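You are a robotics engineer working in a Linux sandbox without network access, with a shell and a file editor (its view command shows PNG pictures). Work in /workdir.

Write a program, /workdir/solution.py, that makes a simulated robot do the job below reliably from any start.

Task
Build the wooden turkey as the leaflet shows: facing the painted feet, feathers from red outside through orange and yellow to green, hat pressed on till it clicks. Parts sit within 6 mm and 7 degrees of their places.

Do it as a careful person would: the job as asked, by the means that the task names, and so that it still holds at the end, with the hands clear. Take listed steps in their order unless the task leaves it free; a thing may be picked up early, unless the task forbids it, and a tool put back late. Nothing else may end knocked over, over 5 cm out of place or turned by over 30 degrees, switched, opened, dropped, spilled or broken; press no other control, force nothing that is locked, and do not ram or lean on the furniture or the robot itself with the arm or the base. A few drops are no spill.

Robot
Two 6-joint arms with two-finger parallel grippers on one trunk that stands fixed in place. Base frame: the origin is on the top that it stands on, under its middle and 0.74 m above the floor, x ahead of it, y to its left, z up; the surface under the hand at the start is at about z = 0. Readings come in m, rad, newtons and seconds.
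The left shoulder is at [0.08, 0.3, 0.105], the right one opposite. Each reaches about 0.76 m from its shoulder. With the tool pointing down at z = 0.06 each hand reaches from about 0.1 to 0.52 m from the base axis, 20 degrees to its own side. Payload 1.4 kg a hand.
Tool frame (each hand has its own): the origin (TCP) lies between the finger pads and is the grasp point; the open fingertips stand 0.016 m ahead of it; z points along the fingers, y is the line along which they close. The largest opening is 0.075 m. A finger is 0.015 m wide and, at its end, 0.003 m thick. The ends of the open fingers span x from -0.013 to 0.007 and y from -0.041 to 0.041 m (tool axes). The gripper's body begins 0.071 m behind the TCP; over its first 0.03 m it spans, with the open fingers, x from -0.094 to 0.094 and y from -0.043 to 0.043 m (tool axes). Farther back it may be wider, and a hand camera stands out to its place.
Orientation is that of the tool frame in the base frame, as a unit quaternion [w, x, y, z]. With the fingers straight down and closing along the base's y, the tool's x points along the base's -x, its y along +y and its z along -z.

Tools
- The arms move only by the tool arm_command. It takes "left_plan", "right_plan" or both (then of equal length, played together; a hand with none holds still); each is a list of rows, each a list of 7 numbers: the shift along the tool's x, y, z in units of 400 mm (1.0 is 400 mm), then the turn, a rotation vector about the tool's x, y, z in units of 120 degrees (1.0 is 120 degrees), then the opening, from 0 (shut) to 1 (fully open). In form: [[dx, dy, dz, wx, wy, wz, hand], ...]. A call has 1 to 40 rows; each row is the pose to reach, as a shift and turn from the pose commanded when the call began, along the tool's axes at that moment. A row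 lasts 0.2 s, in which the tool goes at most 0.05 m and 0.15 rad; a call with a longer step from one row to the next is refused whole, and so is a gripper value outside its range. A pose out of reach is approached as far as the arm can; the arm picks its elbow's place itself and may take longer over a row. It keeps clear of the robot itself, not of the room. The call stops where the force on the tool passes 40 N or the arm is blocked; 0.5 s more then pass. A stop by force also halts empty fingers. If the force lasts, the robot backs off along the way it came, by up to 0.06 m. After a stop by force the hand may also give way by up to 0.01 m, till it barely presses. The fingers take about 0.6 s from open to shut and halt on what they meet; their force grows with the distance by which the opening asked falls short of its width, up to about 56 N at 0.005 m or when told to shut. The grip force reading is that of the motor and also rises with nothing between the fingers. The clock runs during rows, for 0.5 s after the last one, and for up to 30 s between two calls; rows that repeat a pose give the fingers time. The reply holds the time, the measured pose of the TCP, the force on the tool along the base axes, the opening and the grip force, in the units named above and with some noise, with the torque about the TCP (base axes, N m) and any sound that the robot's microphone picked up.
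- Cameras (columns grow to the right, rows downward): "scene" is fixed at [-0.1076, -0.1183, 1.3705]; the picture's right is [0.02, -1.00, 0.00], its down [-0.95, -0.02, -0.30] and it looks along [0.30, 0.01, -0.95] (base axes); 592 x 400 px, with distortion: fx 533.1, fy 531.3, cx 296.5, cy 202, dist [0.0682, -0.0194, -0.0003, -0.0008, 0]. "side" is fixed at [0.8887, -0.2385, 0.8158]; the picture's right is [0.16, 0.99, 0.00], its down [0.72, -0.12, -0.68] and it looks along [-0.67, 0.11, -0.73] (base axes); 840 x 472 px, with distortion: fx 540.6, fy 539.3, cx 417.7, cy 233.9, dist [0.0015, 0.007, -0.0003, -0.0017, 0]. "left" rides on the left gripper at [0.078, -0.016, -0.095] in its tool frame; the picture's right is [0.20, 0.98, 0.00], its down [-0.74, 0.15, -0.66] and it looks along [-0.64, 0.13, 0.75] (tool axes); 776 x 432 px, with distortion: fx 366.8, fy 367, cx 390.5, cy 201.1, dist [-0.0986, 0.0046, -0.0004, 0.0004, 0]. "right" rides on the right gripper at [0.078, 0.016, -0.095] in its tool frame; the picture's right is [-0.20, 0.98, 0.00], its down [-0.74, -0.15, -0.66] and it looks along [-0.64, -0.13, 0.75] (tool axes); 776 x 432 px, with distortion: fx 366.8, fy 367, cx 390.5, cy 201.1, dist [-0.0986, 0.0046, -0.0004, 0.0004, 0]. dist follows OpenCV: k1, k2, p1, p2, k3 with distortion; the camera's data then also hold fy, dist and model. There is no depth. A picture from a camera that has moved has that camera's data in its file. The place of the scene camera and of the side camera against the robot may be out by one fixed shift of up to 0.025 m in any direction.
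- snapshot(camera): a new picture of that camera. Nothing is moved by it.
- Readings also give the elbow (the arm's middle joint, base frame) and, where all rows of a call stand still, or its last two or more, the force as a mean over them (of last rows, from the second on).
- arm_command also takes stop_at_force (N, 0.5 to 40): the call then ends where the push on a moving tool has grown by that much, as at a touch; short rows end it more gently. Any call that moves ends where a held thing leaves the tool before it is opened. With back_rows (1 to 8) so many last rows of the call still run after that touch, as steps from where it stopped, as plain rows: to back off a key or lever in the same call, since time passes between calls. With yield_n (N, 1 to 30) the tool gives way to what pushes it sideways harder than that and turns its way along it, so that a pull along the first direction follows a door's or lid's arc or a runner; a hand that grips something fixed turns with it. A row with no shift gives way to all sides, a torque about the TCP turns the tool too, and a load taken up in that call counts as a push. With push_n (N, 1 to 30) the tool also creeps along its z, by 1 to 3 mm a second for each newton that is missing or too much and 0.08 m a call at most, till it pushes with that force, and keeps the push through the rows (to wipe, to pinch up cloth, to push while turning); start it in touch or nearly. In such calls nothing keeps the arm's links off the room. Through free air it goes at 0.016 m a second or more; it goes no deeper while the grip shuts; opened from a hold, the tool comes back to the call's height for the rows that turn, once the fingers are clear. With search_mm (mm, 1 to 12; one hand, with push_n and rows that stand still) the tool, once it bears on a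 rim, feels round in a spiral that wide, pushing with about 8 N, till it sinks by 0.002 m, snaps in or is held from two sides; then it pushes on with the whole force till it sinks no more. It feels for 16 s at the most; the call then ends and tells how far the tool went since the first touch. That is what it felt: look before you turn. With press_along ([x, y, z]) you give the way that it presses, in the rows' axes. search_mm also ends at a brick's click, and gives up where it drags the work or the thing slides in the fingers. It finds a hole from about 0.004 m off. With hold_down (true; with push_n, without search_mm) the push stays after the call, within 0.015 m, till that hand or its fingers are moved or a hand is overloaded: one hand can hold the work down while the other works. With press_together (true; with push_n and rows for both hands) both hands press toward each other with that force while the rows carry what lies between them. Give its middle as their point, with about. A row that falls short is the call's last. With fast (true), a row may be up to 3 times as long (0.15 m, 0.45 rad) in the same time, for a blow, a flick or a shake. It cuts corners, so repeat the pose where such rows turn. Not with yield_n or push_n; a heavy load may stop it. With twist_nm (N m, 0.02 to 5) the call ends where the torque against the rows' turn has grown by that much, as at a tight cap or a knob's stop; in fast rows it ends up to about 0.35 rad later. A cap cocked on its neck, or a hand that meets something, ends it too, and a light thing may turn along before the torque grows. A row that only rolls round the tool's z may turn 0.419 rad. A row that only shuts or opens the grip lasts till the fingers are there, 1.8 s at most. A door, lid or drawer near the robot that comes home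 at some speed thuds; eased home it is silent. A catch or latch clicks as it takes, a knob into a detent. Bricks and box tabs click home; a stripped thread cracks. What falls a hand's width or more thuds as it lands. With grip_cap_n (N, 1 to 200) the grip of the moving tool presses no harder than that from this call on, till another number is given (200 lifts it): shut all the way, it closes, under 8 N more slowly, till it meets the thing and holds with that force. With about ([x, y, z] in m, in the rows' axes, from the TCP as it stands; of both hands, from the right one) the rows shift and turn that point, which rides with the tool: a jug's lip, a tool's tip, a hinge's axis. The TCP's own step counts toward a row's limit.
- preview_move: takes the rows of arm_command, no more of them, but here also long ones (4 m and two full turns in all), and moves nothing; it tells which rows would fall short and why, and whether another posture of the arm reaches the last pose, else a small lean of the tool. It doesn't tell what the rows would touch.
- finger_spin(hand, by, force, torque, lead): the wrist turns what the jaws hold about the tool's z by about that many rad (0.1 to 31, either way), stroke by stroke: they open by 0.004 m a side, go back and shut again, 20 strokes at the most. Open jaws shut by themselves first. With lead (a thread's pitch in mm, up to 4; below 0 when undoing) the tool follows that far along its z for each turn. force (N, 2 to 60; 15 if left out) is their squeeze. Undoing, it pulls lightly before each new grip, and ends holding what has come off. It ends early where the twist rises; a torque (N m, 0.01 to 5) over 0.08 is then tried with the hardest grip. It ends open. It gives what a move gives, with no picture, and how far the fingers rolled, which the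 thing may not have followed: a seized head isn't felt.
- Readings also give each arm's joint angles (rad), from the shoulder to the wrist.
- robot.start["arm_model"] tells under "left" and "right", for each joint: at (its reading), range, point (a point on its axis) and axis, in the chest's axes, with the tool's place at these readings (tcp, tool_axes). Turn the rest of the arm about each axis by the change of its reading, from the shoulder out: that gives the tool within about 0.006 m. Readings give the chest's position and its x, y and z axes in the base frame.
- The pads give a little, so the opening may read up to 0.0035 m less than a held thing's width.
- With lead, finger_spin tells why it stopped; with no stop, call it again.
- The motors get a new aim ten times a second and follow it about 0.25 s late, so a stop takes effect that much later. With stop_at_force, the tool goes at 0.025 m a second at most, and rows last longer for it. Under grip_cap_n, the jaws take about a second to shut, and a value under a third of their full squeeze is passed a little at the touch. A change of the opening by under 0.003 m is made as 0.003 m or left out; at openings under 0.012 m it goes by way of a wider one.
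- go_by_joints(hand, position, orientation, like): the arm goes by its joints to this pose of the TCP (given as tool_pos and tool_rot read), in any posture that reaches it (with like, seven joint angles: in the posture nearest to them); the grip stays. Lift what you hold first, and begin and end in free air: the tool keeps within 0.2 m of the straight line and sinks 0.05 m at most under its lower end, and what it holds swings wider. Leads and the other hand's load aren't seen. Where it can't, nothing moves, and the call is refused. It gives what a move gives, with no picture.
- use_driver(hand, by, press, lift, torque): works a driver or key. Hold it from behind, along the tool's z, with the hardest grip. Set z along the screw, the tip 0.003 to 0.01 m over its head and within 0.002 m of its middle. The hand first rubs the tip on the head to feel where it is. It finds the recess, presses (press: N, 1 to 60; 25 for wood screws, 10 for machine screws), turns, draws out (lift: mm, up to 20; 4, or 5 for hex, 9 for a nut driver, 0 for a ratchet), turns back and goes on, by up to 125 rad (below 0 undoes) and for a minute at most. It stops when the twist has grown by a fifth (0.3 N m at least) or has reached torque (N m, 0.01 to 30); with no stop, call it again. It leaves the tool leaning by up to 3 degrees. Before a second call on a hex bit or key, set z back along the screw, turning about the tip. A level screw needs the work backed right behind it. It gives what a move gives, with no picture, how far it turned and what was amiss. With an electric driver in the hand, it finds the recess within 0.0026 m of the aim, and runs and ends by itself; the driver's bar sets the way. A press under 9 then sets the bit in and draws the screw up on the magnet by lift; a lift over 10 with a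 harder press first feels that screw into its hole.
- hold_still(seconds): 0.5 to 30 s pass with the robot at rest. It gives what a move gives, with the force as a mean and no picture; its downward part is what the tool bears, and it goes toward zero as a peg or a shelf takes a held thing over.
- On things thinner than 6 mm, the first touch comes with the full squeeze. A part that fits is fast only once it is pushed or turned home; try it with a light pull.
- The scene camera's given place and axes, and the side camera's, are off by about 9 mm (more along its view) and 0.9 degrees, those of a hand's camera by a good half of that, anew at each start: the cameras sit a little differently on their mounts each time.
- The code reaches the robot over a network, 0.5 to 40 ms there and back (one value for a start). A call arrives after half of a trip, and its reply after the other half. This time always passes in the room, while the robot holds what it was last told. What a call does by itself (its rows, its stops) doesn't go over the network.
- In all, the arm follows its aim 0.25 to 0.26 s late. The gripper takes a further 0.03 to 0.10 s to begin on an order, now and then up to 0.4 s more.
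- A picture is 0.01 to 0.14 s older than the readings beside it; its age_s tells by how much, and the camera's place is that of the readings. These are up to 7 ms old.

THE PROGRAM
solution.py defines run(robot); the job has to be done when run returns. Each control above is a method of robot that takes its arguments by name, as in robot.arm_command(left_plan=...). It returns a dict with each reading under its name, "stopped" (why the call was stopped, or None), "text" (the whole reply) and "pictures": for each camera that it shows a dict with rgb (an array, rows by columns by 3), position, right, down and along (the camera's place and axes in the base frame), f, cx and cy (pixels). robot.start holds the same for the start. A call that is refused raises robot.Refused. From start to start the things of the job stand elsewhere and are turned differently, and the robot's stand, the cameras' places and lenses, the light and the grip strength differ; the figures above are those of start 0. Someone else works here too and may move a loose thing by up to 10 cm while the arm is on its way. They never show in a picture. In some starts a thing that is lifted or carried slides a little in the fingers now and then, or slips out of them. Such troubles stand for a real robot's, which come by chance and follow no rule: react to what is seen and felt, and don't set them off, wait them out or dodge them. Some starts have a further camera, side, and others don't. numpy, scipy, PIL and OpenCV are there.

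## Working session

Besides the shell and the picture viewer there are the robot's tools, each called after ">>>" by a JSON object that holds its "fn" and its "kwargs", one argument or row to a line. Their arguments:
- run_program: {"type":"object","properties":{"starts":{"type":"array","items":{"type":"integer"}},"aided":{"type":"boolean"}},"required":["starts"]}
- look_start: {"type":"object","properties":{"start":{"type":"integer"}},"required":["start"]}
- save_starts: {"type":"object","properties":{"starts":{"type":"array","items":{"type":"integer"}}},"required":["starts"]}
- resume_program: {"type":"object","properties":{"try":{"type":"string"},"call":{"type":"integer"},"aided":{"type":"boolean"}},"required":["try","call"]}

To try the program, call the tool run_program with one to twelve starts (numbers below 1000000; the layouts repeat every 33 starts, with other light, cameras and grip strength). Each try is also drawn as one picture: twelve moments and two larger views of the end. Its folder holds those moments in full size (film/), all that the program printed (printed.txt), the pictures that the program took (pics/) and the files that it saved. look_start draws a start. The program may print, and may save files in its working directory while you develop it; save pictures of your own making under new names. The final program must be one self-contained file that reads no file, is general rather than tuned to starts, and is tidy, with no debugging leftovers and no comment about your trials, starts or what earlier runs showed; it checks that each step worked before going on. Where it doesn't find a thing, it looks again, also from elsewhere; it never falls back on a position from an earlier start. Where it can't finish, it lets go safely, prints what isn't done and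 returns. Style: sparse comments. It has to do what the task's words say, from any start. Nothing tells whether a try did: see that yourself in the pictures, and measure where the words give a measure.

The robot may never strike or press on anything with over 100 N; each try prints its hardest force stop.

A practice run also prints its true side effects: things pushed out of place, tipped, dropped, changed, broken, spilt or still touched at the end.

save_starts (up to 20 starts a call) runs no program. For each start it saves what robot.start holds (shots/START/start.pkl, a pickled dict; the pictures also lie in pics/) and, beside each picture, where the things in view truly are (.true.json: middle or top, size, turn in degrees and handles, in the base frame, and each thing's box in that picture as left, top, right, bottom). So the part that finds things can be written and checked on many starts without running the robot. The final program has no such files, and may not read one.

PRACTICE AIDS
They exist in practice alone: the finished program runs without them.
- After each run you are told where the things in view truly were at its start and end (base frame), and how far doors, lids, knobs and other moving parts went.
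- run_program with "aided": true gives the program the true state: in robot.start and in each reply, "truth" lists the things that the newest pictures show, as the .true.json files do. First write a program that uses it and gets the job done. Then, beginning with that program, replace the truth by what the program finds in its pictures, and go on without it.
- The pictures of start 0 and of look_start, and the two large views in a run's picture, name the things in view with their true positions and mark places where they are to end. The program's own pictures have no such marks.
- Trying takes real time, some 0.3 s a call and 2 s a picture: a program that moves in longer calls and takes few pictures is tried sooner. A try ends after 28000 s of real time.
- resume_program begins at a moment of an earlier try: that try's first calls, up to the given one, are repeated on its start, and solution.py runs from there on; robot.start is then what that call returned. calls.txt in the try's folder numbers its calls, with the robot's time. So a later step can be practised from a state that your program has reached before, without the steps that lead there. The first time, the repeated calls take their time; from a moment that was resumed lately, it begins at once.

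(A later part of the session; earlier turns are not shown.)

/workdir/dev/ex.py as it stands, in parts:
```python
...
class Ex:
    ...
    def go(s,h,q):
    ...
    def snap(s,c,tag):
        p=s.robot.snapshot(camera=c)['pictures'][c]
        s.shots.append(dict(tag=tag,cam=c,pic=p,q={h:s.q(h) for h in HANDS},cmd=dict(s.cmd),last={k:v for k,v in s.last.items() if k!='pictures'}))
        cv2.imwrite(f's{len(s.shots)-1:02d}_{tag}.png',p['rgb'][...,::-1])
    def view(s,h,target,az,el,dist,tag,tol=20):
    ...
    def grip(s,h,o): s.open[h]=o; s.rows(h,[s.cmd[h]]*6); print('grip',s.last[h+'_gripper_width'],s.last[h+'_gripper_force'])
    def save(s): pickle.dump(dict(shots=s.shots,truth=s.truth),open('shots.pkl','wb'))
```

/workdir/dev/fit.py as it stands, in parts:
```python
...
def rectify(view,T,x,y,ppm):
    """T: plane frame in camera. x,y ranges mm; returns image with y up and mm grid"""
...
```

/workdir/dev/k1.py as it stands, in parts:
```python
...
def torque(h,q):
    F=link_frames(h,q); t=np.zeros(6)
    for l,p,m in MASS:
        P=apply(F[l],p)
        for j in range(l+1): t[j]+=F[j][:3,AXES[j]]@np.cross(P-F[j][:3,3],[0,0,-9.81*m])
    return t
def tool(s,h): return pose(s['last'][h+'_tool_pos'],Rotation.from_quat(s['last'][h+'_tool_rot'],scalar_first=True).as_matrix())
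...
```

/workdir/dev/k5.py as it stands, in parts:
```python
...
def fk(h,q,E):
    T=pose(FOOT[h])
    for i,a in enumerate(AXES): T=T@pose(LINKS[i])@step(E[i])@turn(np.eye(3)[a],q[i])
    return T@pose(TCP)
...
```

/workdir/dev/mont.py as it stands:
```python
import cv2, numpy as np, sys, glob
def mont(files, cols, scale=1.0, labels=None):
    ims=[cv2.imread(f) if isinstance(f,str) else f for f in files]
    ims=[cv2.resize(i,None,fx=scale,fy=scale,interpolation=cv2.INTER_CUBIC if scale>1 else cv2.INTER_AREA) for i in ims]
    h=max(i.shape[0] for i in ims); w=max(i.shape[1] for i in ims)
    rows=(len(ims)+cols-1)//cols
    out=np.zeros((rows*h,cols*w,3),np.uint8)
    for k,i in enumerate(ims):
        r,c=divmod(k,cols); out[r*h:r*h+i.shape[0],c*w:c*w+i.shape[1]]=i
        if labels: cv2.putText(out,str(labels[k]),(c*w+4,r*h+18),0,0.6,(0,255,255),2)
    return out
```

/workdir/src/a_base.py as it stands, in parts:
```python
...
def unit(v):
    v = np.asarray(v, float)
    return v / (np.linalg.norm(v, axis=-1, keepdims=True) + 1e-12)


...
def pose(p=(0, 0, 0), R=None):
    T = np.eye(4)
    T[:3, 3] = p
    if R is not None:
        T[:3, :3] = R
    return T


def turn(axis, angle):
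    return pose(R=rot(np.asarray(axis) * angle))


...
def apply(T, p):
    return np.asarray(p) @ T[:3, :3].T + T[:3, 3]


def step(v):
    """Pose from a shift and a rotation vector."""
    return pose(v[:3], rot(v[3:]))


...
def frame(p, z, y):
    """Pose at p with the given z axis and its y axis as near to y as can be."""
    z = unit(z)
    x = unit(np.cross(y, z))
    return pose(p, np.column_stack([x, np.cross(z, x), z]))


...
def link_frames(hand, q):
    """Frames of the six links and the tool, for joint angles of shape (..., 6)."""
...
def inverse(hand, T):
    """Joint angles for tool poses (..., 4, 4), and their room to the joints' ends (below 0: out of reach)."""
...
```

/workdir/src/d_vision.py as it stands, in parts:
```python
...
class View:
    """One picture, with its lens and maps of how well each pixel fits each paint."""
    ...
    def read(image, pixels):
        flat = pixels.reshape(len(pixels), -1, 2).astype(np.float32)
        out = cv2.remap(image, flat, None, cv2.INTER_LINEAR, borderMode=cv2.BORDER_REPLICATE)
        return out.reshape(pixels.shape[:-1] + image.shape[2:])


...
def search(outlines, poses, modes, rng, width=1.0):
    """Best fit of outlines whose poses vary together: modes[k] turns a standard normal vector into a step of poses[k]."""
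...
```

```bash
cd /workdir/dev; cat > k6.py <<'EOF'
from fit import *
import re
np.set_printoptions(precision=2,suppress=True,linewidth=190)
log=pickle.load(open('/workdir/runs/010_start5/log.pkl','rb'))
for Q,t in log:
    m=re.search(r'\(row (\d+): ([^;]*);',t)
    if not m: continue
    q=Q[int(m[1])-1]; F=link_frames('right',q); cam=apply(F[6],CAMERA_AT['right'])
    print(m[2][-12:],q,'tcp',F[6][:3,3],'cam',cam,'in foot',apply(inv(F[0]),cam)*100,'in upper',apply(inv(F[1]),cam)*100,'fore',apply(inv(F[2]),cam)*100)
EOF
python3 k6.py | sort | cut -c1-200; cat ../runs/006_start16/pics/*right.json | head -c 700; ls ../runs/006_start16/pics | head -40
```

```text
he other arm [ 1.43  0.46  1.38 -0.27 -0.54 -0.35] tcp [0.08 0.32 0.29] cam [0.12 0.23 0.21] in foot [53.79  1.42 10.95] in upper [41.59  1.42 32.75] fore [ 1.6   1.42 42.05]
he other arm [ 1.57  0.52  1.3  -0.04  0.43 -0.9 ] tcp [0.16 0.3  0.26] cam [0.17 0.18 0.22] in foot [ 48.45 -10.77  11.94] in upper [ 34.52 -10.77  33.29] fore [  2.45 -10.77  35.12]
he shoulder) [ 0.91  0.18  2.13  1.35  0.85 -1.79] tcp [ 0.32 -0.22  0.11] cam [ 0.34 -0.16  0.21] in foot [ 28.37 -13.43  10.9 ] in upper [ 24.02 -13.43  15.41] fore [ -3.44 -13.43  26.18]
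he shoulder) [ 0.93 -0.84  2.27 -0.39 -1.11 -1.29] tcp [ 0.09 -0.04  0.46] cam [ 0.21 -0.08  0.44] in foot [26.17  1.33 33.16] in upper [40.81  1.33  4.26] fore [-9.25  1.33 45.5 ]
he shoulder) [ 1.28 -0.11  2.    0.22 -1.06 -1.59] tcp [0.06 0.13 0.25] cam [0.18 0.1  0.23] in foot [42.1   0.21 12.28] in upper [41.21  0.21  7.74] fore [ 0.03  0.21 45.24]
he shoulder) [ 1.28 -0.71  1.37  0.78 -0.9  -1.52] tcp [ 0.01 -0.12  0.56] cam [ 0.13 -0.15  0.54] in foot [16.26 -1.92 43.79] in upper [39.47 -1.92 23.73] fore [10.54 -1.92 38.13]
he shoulder) [ 1.43  0.23  2.37  1.31  0.87 -1.16] tcp [ 0.23 -0.18  0.09] cam [ 0.21 -0.13  0.2 ] in foot [ 18.48 -12.23   9.41] in upper [ 13.88 -12.23  12.94] fore [ -0.56 -12.23  19.33]
he shoulder) [ 1.56 -0.31  2.76  1.04  1.15 -1.38] tcp [ 0.23 -0.2   0.11] cam [ 0.17 -0.19  0.22] in foot [ 10.73 -11.26  11.82] in upper [ 11.9  -11.26   8.62] fore [ -4.36 -11.26  20.94]
he shoulder) [ 1.93 -1.15  2.61  0.45 -1.11 -0.54] tcp [-0.13 -0.2   0.21] cam [-0.02 -0.2   0.14] in foot [11.9   4.23  3.95] in upper [ 7.65  4.23 -7.43] fore [10.68  4.23 33.  ]
is stretched [ 1.09 -0.73  1.27 -0.47  0.94  1.65] tcp [ 0.12 -0.41  0.75] cam [ 0.01 -0.38  0.76] in foot [-9.22  1.34 65.16] in upper [35.29  1.34 55.92] fore [-17.9    1.34  42.38]
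is stretched [ 1.38 -0.37  1.31 -0.02 -1.14 -0.62] tcp [-0.03 -0.04  0.62] cam [ 0.07 -0.02  0.55] in foot [27.7   4.04 44.91] in upper [40.14  4.04 32.66] fore [ 4.49  4.04 40.38]
robot's body [ 0.08 -0.67  2.35  1.22  0.59 -0.05] tcp [ 0.18 -0.38  0.13] cam [ 0.08 -0.33  0.18] in foot [ 1.92 -3.12  7.55] in upper [ 4.63 -3.12  5.97] fore [11.23 -3.12 17.69]
robot's body [ 0.34 -0.39  2.88  0.65 -0.69 -0.98] tcp [ 0.12 -0.2  -0.03] cam [ 0.1  -0.31  0.  ] in foot [  3.57  -2.63 -10.16] in upper [-2.42 -2.63 -9.99] fore [11.86 -2.63 34.49]
robot's body [ 0.52  0.65  2.61  0.8  -0.8   0.66] tcp [ 0.04 -0.15 -0.01] cam [ 0.1  -0.15  0.1 ] in foot [10.84 11.19 -0.82] in upper [ 7.52 11.19  4.73] fore [ 4.4  11.19 22.51]
robot's body [ 0.53  0.41  2.47  1.34 -0.67  0.94] tcp [ 0.06 -0.15  0.06] cam [ 0.13 -0.11  0.15] in foot [16.21 12.88  4.35] in upper [11.34 12.88  9.61] fore [ 1.55 12.88 20.2 ]
robot's body [ 0.55  0.28  2.71  1.29  0.8  -0.62] tcp [ 0.15 -0.41  0.09] cam [ 0.17 -0.34  0.19] in foot [ 6.84 -9.14  8.53] in upper [ 2.33 -9.14  9.52] fore [ 4.89 -9.14 16.32]
robot's body [ 0.55 -0.4   2.38  1.34  0.29  0.32] tcp [ 0.15 -0.29  0.08] cam [ 0.07 -0.26  0.17] in foot [2.89 3.03 6.5 ] in upper [3.36 3.03 5.64] fore [11.9   3.03 17.35]
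robot's body [ 0.56  0.18  2.57  0.53 -0.67 -0.29] tcp [ 0.13 -0.14 -0.04] cam [ 0.11 -0.24  0.04] in foot [ 7.57  2.85 -6.85] in upper [ 6.7   2.85 -5.76] fore [11.65  2.85 30.72]
robot's body [ 0.7   0.55  2.85  0.24  0.21 -0.69] tcp [ 0.11 -0.34 -0.11] cam [ 0.11 -0.36  0.01] in foot [-0.03 -7.92 -9.15] in upper [ 3.01 -7.92 -8.87] fore [ 7.19 -7.92 34.66]
robot's body [ 0.89 -0.36  2.39  1.34  0.01  0.56] tcp [ 0.09 -0.22  0.07] cam [ 0.03 -0.21  0.18] in foot [4.72 7.77 7.08] in upper [5.04 7.77 5.66] fore [10.39  7.77 18.64]
robot's body [ 0.9  -0.05  2.75  0.43  0.99  0.1 ] tcp [ 0.24 -0.29  0.  ] cam [ 0.12 -0.29  0.04] in foot [ 4.83 -4.45 -6.93] in upper [ 2.51 -4.45 -7.05] fore [10.6  -4.45 31.82]
robot's body [ 0.93  0.33  2.74  1.22  0.78 -0.61] tcp [ 0.17 -0.37  0.08] cam [ 0.17 -0.3   0.18] in foot [ 6.15 -9.05  7.48] in upper [ 1.54 -9.05  8.42] fore [ 5.69 -9.05 17.13]
robot's body [ 1.01 -0.22  2.7   0.8  -0.75  1.74] tcp [ 0.01 -0.1   0.04] cam [ 0.05 -0.07  0.16] in foot [18.97 13.46  5.11] in upper [17.67 13.46  1.31] fore [-5.22 13.46 30.24]
robot's body [ 1.09 -0.14  2.74  0.49  1.21 -0.28] tcp [ 0.26 -0.26  0.06] cam [ 0.14 -0.29  0.1 ] in foot [ 4.36 -7.31 -0.6 ] in upper [ 2.25 -7.31 -0.93] fore [ 8.61 -7.31 26.04]
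robot's body [ 1.11 -0.9   2.47  1.11 -0.06  0.16] tcp [ 0.1  -0.18  0.1 ] cam [ 0.03 -0.27  0.15] in foot [1.6  3.92 4.5 ] in upper [3.26 3.92 3.12] fore [12.03  3.92 20.2 ]
robot's body [ 1.15 -0.07  2.36  0.45 -1.11 -0.77] tcp [ 0.04 -0.    0.08] cam [ 0.11 -0.1   0.06] in foot [20.31  3.12 -4.87] in upper [17.92  3.12 -6.17] fore [10.32  3.12 35.71]
robot's body [ 1.16 -0.28  2.87  1.07  0.89 -0.87] tcp [ 0.21 -0.33  0.06] cam [ 0.17 -0.32  0.18] in foot [  2.01 -10.73   7.41] in upper [  2.09 -10.73   7.11] fore [  3.18 -10.73  19.14]
robot's body [ 1.19  0.29  2.42  0.43 -0.19  0.02] tcp [ 0.11 -0.1  -0.08] cam [ 0.08 -0.17  0.02] in foot [13.    3.18 -8.57] in upper [13.01  3.18 -5.03] fore [10.9   3.18 32.22]
robot's body [ 1.21 -0.53  2.84  1.16  1.07 -1.57] tcp [ 0.24 -0.29  0.1 ] cam [ 0.21 -0.26  0.22] in foot [  9.27 -12.15  11.05] in upper [ 11.85 -12.15   5.87] fore [ -5.21 -12.15  23.13]
robot's body [ 1.24  0.11  1.97  1.19 -1.04  0.46] tcp [-0.01 -0.03  0.17] cam [ 0.03 -0.1   0.26] in foot [18.36  9.64 15.85] in upper [14.58  9.64 17.5 ] fore [ 2.46  9.64 16.9 ]
robot's body [ 1.32  0.05  2.5   1.33  0.63 -1.06] tcp [ 0.2  -0.25  0.08] cam [ 0.21 -0.22  0.19] in foot [ 11.63 -12.15   8.91] in upper [  9.14 -12.15   9.41] fore [  2.86 -12.15  19.08]
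robot's body [ 1.33 -0.23  2.37  0.27 -0.68  1.11] tcp [-0.    0.03  0.13] cam [-0.02 -0.07  0.21] in foot [20.66 13.54 10.72] in upper [20.6  13.54  6.22] fore [-0.72 13.54 28.83]
robot's body [ 1.36 -0.38  2.94  0.38  0.99 -1.89] tcp [ 0.25 -0.19  0.05] cam [ 0.21 -0.2   0.17] in foot [ 13.26 -12.61   6.68] in upper [ 12.94 -12.61   1.98] fore [ -7.72 -12.61  26.54]
robot's body [ 1.37  0.38  2.09  0.97 -0.12  0.96] tcp [ 0.05 -0.07 -0.02] cam [-0.01 -0.06  0.09] in foot [22.43 11.69 -1.96] in upper [19.68 11.69  5.8 ] fore [ 8.08 11.69 27.32]
robot's body [ 1.38 -0.52  2.67  1.33  0.74 -0.34] tcp [ 0.19 -0.3   0.09] cam [ 0.12 -0.34  0.19] in foot [-2.32 -6.73  8.24] in upper [ 0.33 -6.73  9.3 ] fore [ 7.44 -6.73 15.4 ]
robot's body [ 1.43  0.37  1.72  1.15 -0.89  1.2 ] tcp [-0.05  0.05  0.14] cam [-0.02  0.04  0.26] in foot [32.69 13.04 15.34] in upper [22.96 13.04 25.5 ] fore [-2.43 13.04 22.85]
robot's body [ 1.44 -0.13  1.6   0.63 -1.43  0.83] tcp [-0.07 -0.02  0.39] cam [-0.   -0.12  0.4 ] in foot [17.31  8.5  29.34] in upper [19.12  8.5  27.01] fore [-1.23  8.5  19.09]
robot's body [ 1.46  0.09  1.59  1.39 -0.39  1.07] tcp [-0.01 -0.    0.19] cam [-0.04 -0.03  0.3 ] in foot [25.63 13.32 19.52] in upper [21.72 13.32 21.62] fore [ 4.26 13.32 21.82]
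robot's body [ 1.46 -0.45  2.68  1.   -0.83 -1.54] tcp [-0.02 -0.18  0.02] cam [ 0.1  -0.21  0.03] in foot [ 9.67 -2.93 -7.33] in upper [ 3.68 -2.93 -9.95] fore [12.94 -2.93 34.16]
robot's body [ 1.52  0.29  2.4   1.26  0.31 -0.45] tcp [ 0.13 -0.24  0.04] cam [ 0.12 -0.22  0.16] in foot [ 8.14 -5.78  5.33] in upper [ 4.38 -5.78  6.85] fore [10.01 -5.78 17.36]
robot's body [ 1.53  0.62  2.32  0.31  0.24 -1.27] tcp [ 0.15 -0.06 -0.13] cam [ 0.19 -0.09 -0.02] in foot [ 21.81 -12.54 -12.25] in upper [ 23.24 -12.54   1.42] fore [  2.49 -12.54  34.03]
robot's body [ 1.54 -0.33  2.41  0.62  0.07  0.94] tcp [ 0.04 -0.04  0.06] cam [-0.04 -0.11  0.12] in foot [18.96 10.27  1.83] in upper [16.65 10.27 -3.73] fore [ 7.65 10.27 33.56]
robot's body [ 1.55 -0.43  2.55  1.28 -0.72 -1.64] tcp [-0.01 -0.2   0.05] cam [ 0.11 -0.21  0.07] in foot [ 8.82 -4.55 -3.69] in upper [ 4.64 -4.55 -6.21] fore [14.2  -4.55 29.72]
robot's body [ 1.65 -0.09  1.29  0.94  0.2   1.24] tcp [0.02 0.1  0.37] cam [-0.07  0.02  0.4 ] in foot [33.22 10.43 29.46] in upper [33.65 10.43 26.66] fore [ 8.95 10.43 32.43]
robot's body [ 1.69 -0.24  1.88  0.01 -0.58  0.24] tcp [-0.09  0.09  0.34] cam [-0.05 -0.01  0.28] in foot [30.47  7.66 17.57] in upper [31.84  7.66 10.26] fore [ 5.6   7.66 35.26]
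robot's body [ 1.7  -0.3   2.7   0.92 -0.59  1.02] tcp [-0.07 -0.22  0.03] cam [-0.08 -0.23  0.16] in foot [ 8.9  13.29  5.06] in upper [ 8.09 13.29  2.79] fore [ 2.73 13.29 24.81]
robot's body [ 1.74  0.26  2.03  0.45  0.99 -1.45] tcp [0.16 0.08 0.12] cam [0.14 0.01 0.22] in foot [ 28.88 -12.49  11.48] in upper [ 23.02 -12.49  18.02] fore [ -2.62 -12.49  24.35]
robot's body [ 1.77 -1.    2.7  -0.3  -0.34 -0.27] tcp [-0.04 -0.03  0.27] cam [ 0.01 -0.09  0.18] in foot [21.41  0.8   7.36] in upper [ 16.71   0.8  -12.31] fore [ 1.27  0.8  42.14]
robot's body [ 1.79  0.16  1.8   1.32  0.57 -0.6 ] tcp [ 0.11 -0.03  0.13] cam [ 0.1  -0.1   0.24] in foot [18.89 -8.55 13.53] in upper [14.44 -8.55 16.12] fore [ 6.73 -8.55 16.4 ]
robot's body [ 1.95 -0.06  1.78 -0.12  0.52 -1.22] tcp [0.   0.16 0.37] cam [0.06 0.06 0.33] in foot [ 33.58 -13.    22.94] in upper [ 32.93 -13.    20.96] fore [ -1.37 -13.    33.35]
robot's body [-0.04 -0.18  2.34  1.06  0.76  0.16] tcp [ 0.21 -0.41  0.08] cam [ 0.14 -0.33  0.14] in foot [ 7.97 -2.36  3.3 ] in upper [ 6.46 -2.36  2.18] fore [12.83 -2.36 21.53]
robot's body [-0.08  0.32  2.28  1.38 -0.37 -0.26] tcp [ 0.14 -0.26  0.05] cam [ 0.15 -0.3   0.17] in foot [9.   1.07 6.41] in upper [4.66 1.07 8.27] fore [10.71  1.07 15.36]
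robot's body [-0.09  0.46  2.5   1.16 -0.04 -0.78] tcp [ 0.08 -0.33  0.  ] cam [ 0.12 -0.38  0.11] in foot [ 6.27 -7.09  0.51] in upper [ 3.61 -7.09  2.34] fore [11.53 -7.09 21.42]
robot's body [-0.1  -0.95  2.36  1.22  0.94  0.03] tcp [ 0.13 -0.44  0.18] cam [ 0.05 -0.35  0.18] in foot [-0.34 -4.56  7.67] in upper [ 4.9  -4.56  6.35] fore [10.62 -4.56 17.7 ]
robot's body [-0.23 -0.56  2.64  0.6   0.95 -0.13] tcp [ 0.18 -0.47  0.09] cam [ 0.11 -0.37  0.1 ] in foot [ 6.59 -5.79 -0.13] in upper [ 3.82 -5.79 -2.53] fore [10.68 -5.79 27.16]
robot's body [0.51 0.64 2.44 0.84 0.64 0.17] tcp [ 0.17 -0.34 -0.04] cam [ 0.12 -0.28  0.05] in foot [ 6.25 -1.33 -5.46] in upper [ 6.67 -1.33 -1.87] fore [13.24 -1.33 25.85]
robot's body [1.18 0.45 2.23 0.55 0.05 1.52] tcp [ 0.13 -0.03 -0.09] cam [ 0.06  0.02 -0.  ] in foot [ 29.54  11.9  -10.57] in upper [29.39 11.9   2.45] fore [ 1.09 11.9  37.9 ]
robot's body [1.39 0.34 2.07 0.44 0.51 0.67] tcp [ 0.18  0.03 -0.02] cam [ 0.07 -0.01  0.01] in foot [28.52  4.21 -9.06] in upper [28.02  4.21  0.43] fore [ 9.44  4.21 37.02]
robot's body [1.45 0.3  2.3  1.38 1.09 0.84] tcp [ 0.21 -0.2   0.08] cam [ 0.09 -0.22  0.1 ] in foot [ 8.33 -1.56 -0.66] in upper [ 6.24 -1.56  1.24] fore [14.67 -1.56 21.37]
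robot's body [1.59 0.41 1.9  0.45 0.95 0.7 ] tcp [0.17 0.09 0.03] cam [0.06 0.04 0.02] in foot [34.05 -0.47 -8.47] in upper [32.78 -0.47  4.96] fore [ 9.72 -0.47 37.95]
{"position": [0.3193, -0.2798, 0.2279], "right": [0.2045, 0.9788, 0.0146], "down": [0.7197, -0.1605, 0.6754], "along": [0.6635, -0.1276, -0.7372], "f": 366.8, "cx": 390.5, "cy": 201.1, "fy": 367.0, "dist": [-0.0986, 0.0046, -0.0004, 0.0004, 0], "model": "radial", "age_s": 0.019}{"position": [0.2006, -0.2831, 0.2704], "right": [0.1737, 0.9784, 0.1127], "down": [0.3014, -0.1618, 0.9396], "along": [0.9375, -0.1293, -0.3231], "f": 366.8, "cx": 390.5, "cy": 201.1, "fy": 367.0, "dist": [-0.0986, 0.0046, -0.0004, 0.0004, 0], "model": "radial", "age_s": 0.022}{"position": [0.2009, -0.2832, 0.2701], "right": [0.1744, 0.9784, 0.1116], "down": [0.3001, -0.1608, 0.9402], "along": [0.9378, -0.1306, -0.32000_left.json
000_left.png
000_right.json
000_right.png
000_scene.json
000_scene.png
000_side.json
000_side.png
007_left.json
007_left.png
009_right.json
009_right.png
012_left.json
012_left.png
014_right.json
014_right.png
016_left.json
016_left.png
019_right.json
019_right.png
021_left.json
021_left.png
023_right.json
023_right.png
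031_left.json
031_left.png
032_side.json
032_side.png
035_left.json
035_left.png
036_side.json
036_side.png
038_left.json
038_left.png
039_side.json
039_side.png
042_left.json
042_left.png
043_side.json
043_side.png
```

```bash
cd /workdir/dev; python3 -c "
from mont import *
r='/workdir/runs/006_start16/'
def g(f,x0,y0,x1,y1,s):
    im=cv2.imread(r+f)[y0:y1,x0:x1]; im=((im/255.)**0.55*255*1.15).clip(0,255).astype(np.uint8); return cv2.resize(im,None,fx=s,fy=s,interpolation=cv2.INTER_CUBIC)
cv2.imwrite('a.png',mont([g('s03_fingers.png',150,120,700,432,1.7),g('s07_fingers.png',150,120,700,432,1.7),g('s08_gripper.png',50,0,600,312,1.7),g('s12_gripper.png',100,0,650,312,1.7),g('s10_gripper.png',100,0,650,312,1.7),g('s14_gripper.png',150,0,700,312,1.7)],2))
"
```

```text
(no output)
```

View /workdir/dev/a.png

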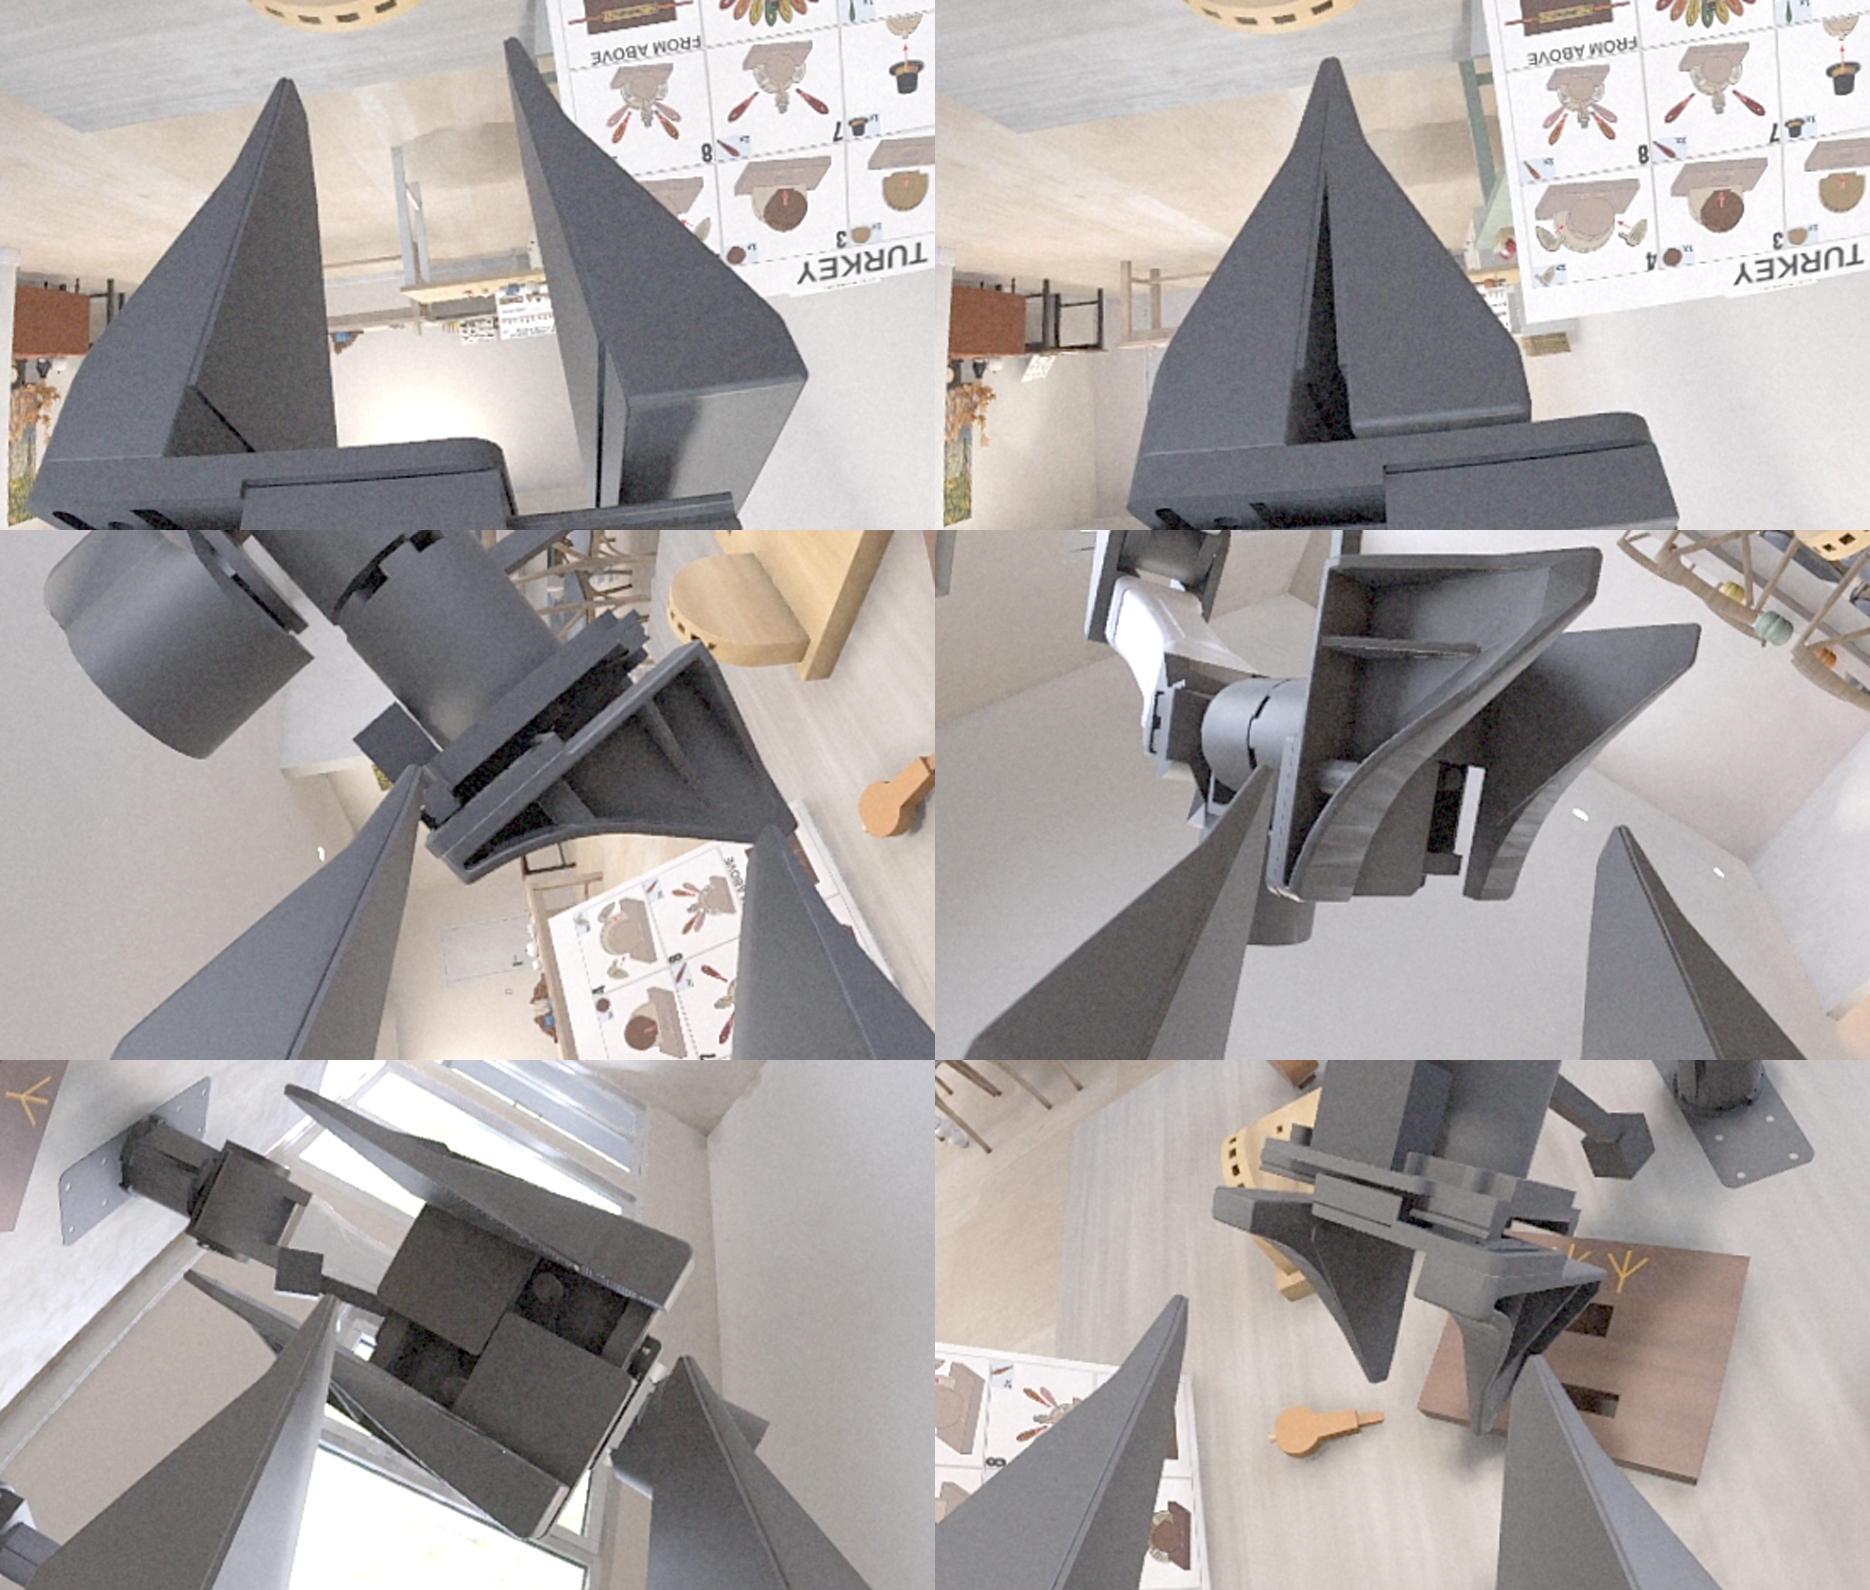

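```bash
cd /workdir; cat > solution.py <<'EOF'
import sys; sys.path.insert(0,'/workdir/dev')
from ex import *
def run(robot):
    e=Ex(robot)
    R,L='right','left'
    park=np.array([0,-0.3,1.7,1.2,0,0])
    e.go(L,park); e.go(R,park)
    for o in (1,0.7,0.4,0.15,0):
        e.grip(L,o); e.grip(R,o); e.snap(L,'own'); e.snap(R,'own')
    e.grip(R,0.6)
    base=frame([0.33,-0.08,0.25],[0.7,0.4,-0.35],[-0.5,1,0])
    for roll,dirs in ((0,[Y,Y+Z*0.7,Z+0.3*Y,-X+Y*0.3,-X+Z*0.8+0.2*Y]),(1.5,[X,-X,-X+Z,X+Z]),(-1.5,[X,-X,X+0.5*Y,X+Z*0.6-0.3*Y])):
        T=base@turn(Z,roll)@pose([0,0,0]); q,room=inverse(R,T); print(q,room)
        e.go(L,park); e.go(R,q)
        c=apply(T,[-0.03,0,-0.05])
        for d in dirs:
            d=unit(T[:3,:3]@d)
            e.view(L,c,math.degrees(math.atan2(d[1],d[0])),math.degrees(math.asin(d[2])),0.24,'grip',tol=15)
        e.snap('side','side')
    e.save()
EOF
```

```text
(no output)
```

>>> {"fn": "run_program", "kwargs": {
  "starts": [0],
  "aided": true
}}

```text
start 0: the program ran to its end; ended at 97 s after 50 calls; force stops 0; side effects: none; picture: runs/011_start0/film.png
truly, at the start (base frame, m): turkey stand middle [0.328, -0.109, 0.013], turned 173.0 degrees; tail block middle [0.464, -0.456, 0.069], turned -95.0 degrees; turkey body middle [0.202, -0.429, 0.053], turned 127.0 degrees; turkey wing middle [0.316, -0.429, 0.032], turned 85.0 degrees; turkey wing middle [0.306, -0.537, 0.032], turned -95.0 degrees; turkey head middle [0.15, -0.488, 0.009], turned 29.0 degrees; red feather middle [0.235, 0.199, 0.076], turned -117.0 degrees; orange feather middle [0.351, 0.231, 0.076], turned -117.0 degrees; yellow feather middle [0.279, 0.086, 0.076], turned -117.0 degrees; green feather middle [0.253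, 0.244, 0.076], turned -117.0 degrees; yellow feather middle [0.327, 0.183, 0.076], turned -117.0 degrees; orange feather middle [0.21, 0.151, 0.076], turned -117.0 degrees; red feather middle [0.303, 0.134, 0.076], turned -117.0 degrees; turkey hat middle [0.17, -0.149, 0.015], turned 123.0 degrees; feather holder middle [0.272, 0.18, 0.011], turned -117.0 degrees; parts holder middle [0.386, -0.49, 0.013], turned -95.0 degrees
truly, at the end (base frame, m): turkey stand middle [0.328, -0.109, 0.013], turned 173.0 degrees; tail block middle [0.464, -0.456, 0.069], turned -95.0 degrees; turkey body middle [0.202, -0.429, 0.053], turned 127.0 degrees; turkey wing middle [0.316, -0.429, 0.032], turned 85.0 degrees; turkey wing middle [0.306, -0.537, 0.032], turned -95.0 degrees; turkey head middle [0.15, -0.488, 0.009], turned 29.0 degrees; red feather middle [0.235, 0.199, 0.076], turned -117.0 degrees; orange feather middle [0.351, 0.231, 0.076], turned -117.0 degrees; yellow feather middle [0.279, 0.086, 0.076], turned -117.0 degrees; green feather middle [0.253, 0.244, 0.076], turned -117.0 degrees; yellow feather middle [0.327, 0.183, 0.076], turned -117.0 degrees; orange feather middle [0.21, 0.151, 0.076], turned -117.0 degrees; red feather middle [0.303, 0.134, 0.076], turned -117.0 degrees; turkey hat middle [0.17, -0.149, 0.015], turned 123.0 degrees; feather holder middle [0.272, 0.18, 0.011], turned -117.0 degrees; turkey leaflet middle [0.643, -0.107, 0.133], turned -89.0 degrees
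grip 0.0749 0.1
grip 0.0749 0.1
grip 0.0531 0.1
grip 0.0531 0.0
grip 0.03 0.1
grip 0.03 0.0
grip 0.0109 0.0
grip 0.0109 0.0
grip 0.0 43.1
grip 0.0 42.8
grip 0.0452 0.0
[ 0.78185157 -0.46954839  2.09515644  0.3676638   0.24052779  0.12880143] 0.6238285079110077
[ 0.58735304 -0.5891511   2.30793274  0.26243696  0.06255794  1.54931609] 0.5096839052688635
no view grip -59.14376486745863 2.5581442975660997
no view grip -17.09423268112296 -14.47874604955791
[ 1.00145971 -0.47569289  2.23573114  0.26639077  0.43947837 -1.27233683] 0.6298545731372266
no view grip -62.380242710106735 -4.882254458370918
no view grip -74.17045612239728 -28.984890849478525
no view grip -28.545490928211468 -2.381549421661654
```

```bash
cd /workdir/dev; cat >> k5.py <<'EOF'
        pickle.dump(x,open(f'cal_{run}_{h}.pkl','wb'))
EOF
python3 k5.py >/dev/null; cat > g1.py <<'EOF'
exec(open('k5.py').read().split("for run in ['009")[0])
D=pickle.load(open('/workdir/runs/011_start0/shots.pkl','rb'))
def true(s,h):
    x=pickle.load(open(f'cal_009_start0_{h}.pkl','rb')); q=inverse(h,tool(s,h))[0]; tq=torque(h,q)
    T=fk(h,q+tq*x[42:48]+np.sign(tq)*(np.abs(tq)>0.05)*x[48:54],x[:36].reshape(6,6)); return T,T@CAM[h]@step(x[36:42])
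shots=[s for s in D['shots'] if s['tag']=='grip']
if __name__=='__main__':
  ims=[]
  for k,s in enumerate(shots):
    v=View('left',s['pic'],np.array([0.05,0.05,4.9,1])); v.rgb=(v.rgb/255)**0.55*200
    T=inv(true(s,'left')[1])@true(s,'right')[0]; e=inv(T)[:3,3]; print(k,e*1000)
    if k==0:
        sg=np.sign(e[1]); ims.append(rectify(v,T@pose([0,sg*0.0226,0],np.column_stack([X,Z,-Y])),(-130,110),(-230,30),3.6))
        ims.append(rectify(v,T@pose([0,0,0],np.column_stack([X,Z,-Y])),(-130,110),(-230,30),3.6))
  cv2.imwrite('a.png',mont(ims,2)); cv2.imwrite('b.png',mont([((s['pic']['rgb'][...,::-1]/255)**0.6*255).astype(np.uint8) for s in shots],3,0.85,range(9)))
EOF
python3 g1.py
```

```text
0 [-35.2 255.9 -64. ]
1 [-46.4 214.5  68. ]
2 [-60.8  80.7 160.4]
3 [-254.9  112.8  -90.7]
4 [-215.7  107.4   71.8]
5 [213.   22.  -86.6]
6 [151.9  26.1 101.7]
7 [-284.   -18.8  -79.4]
```

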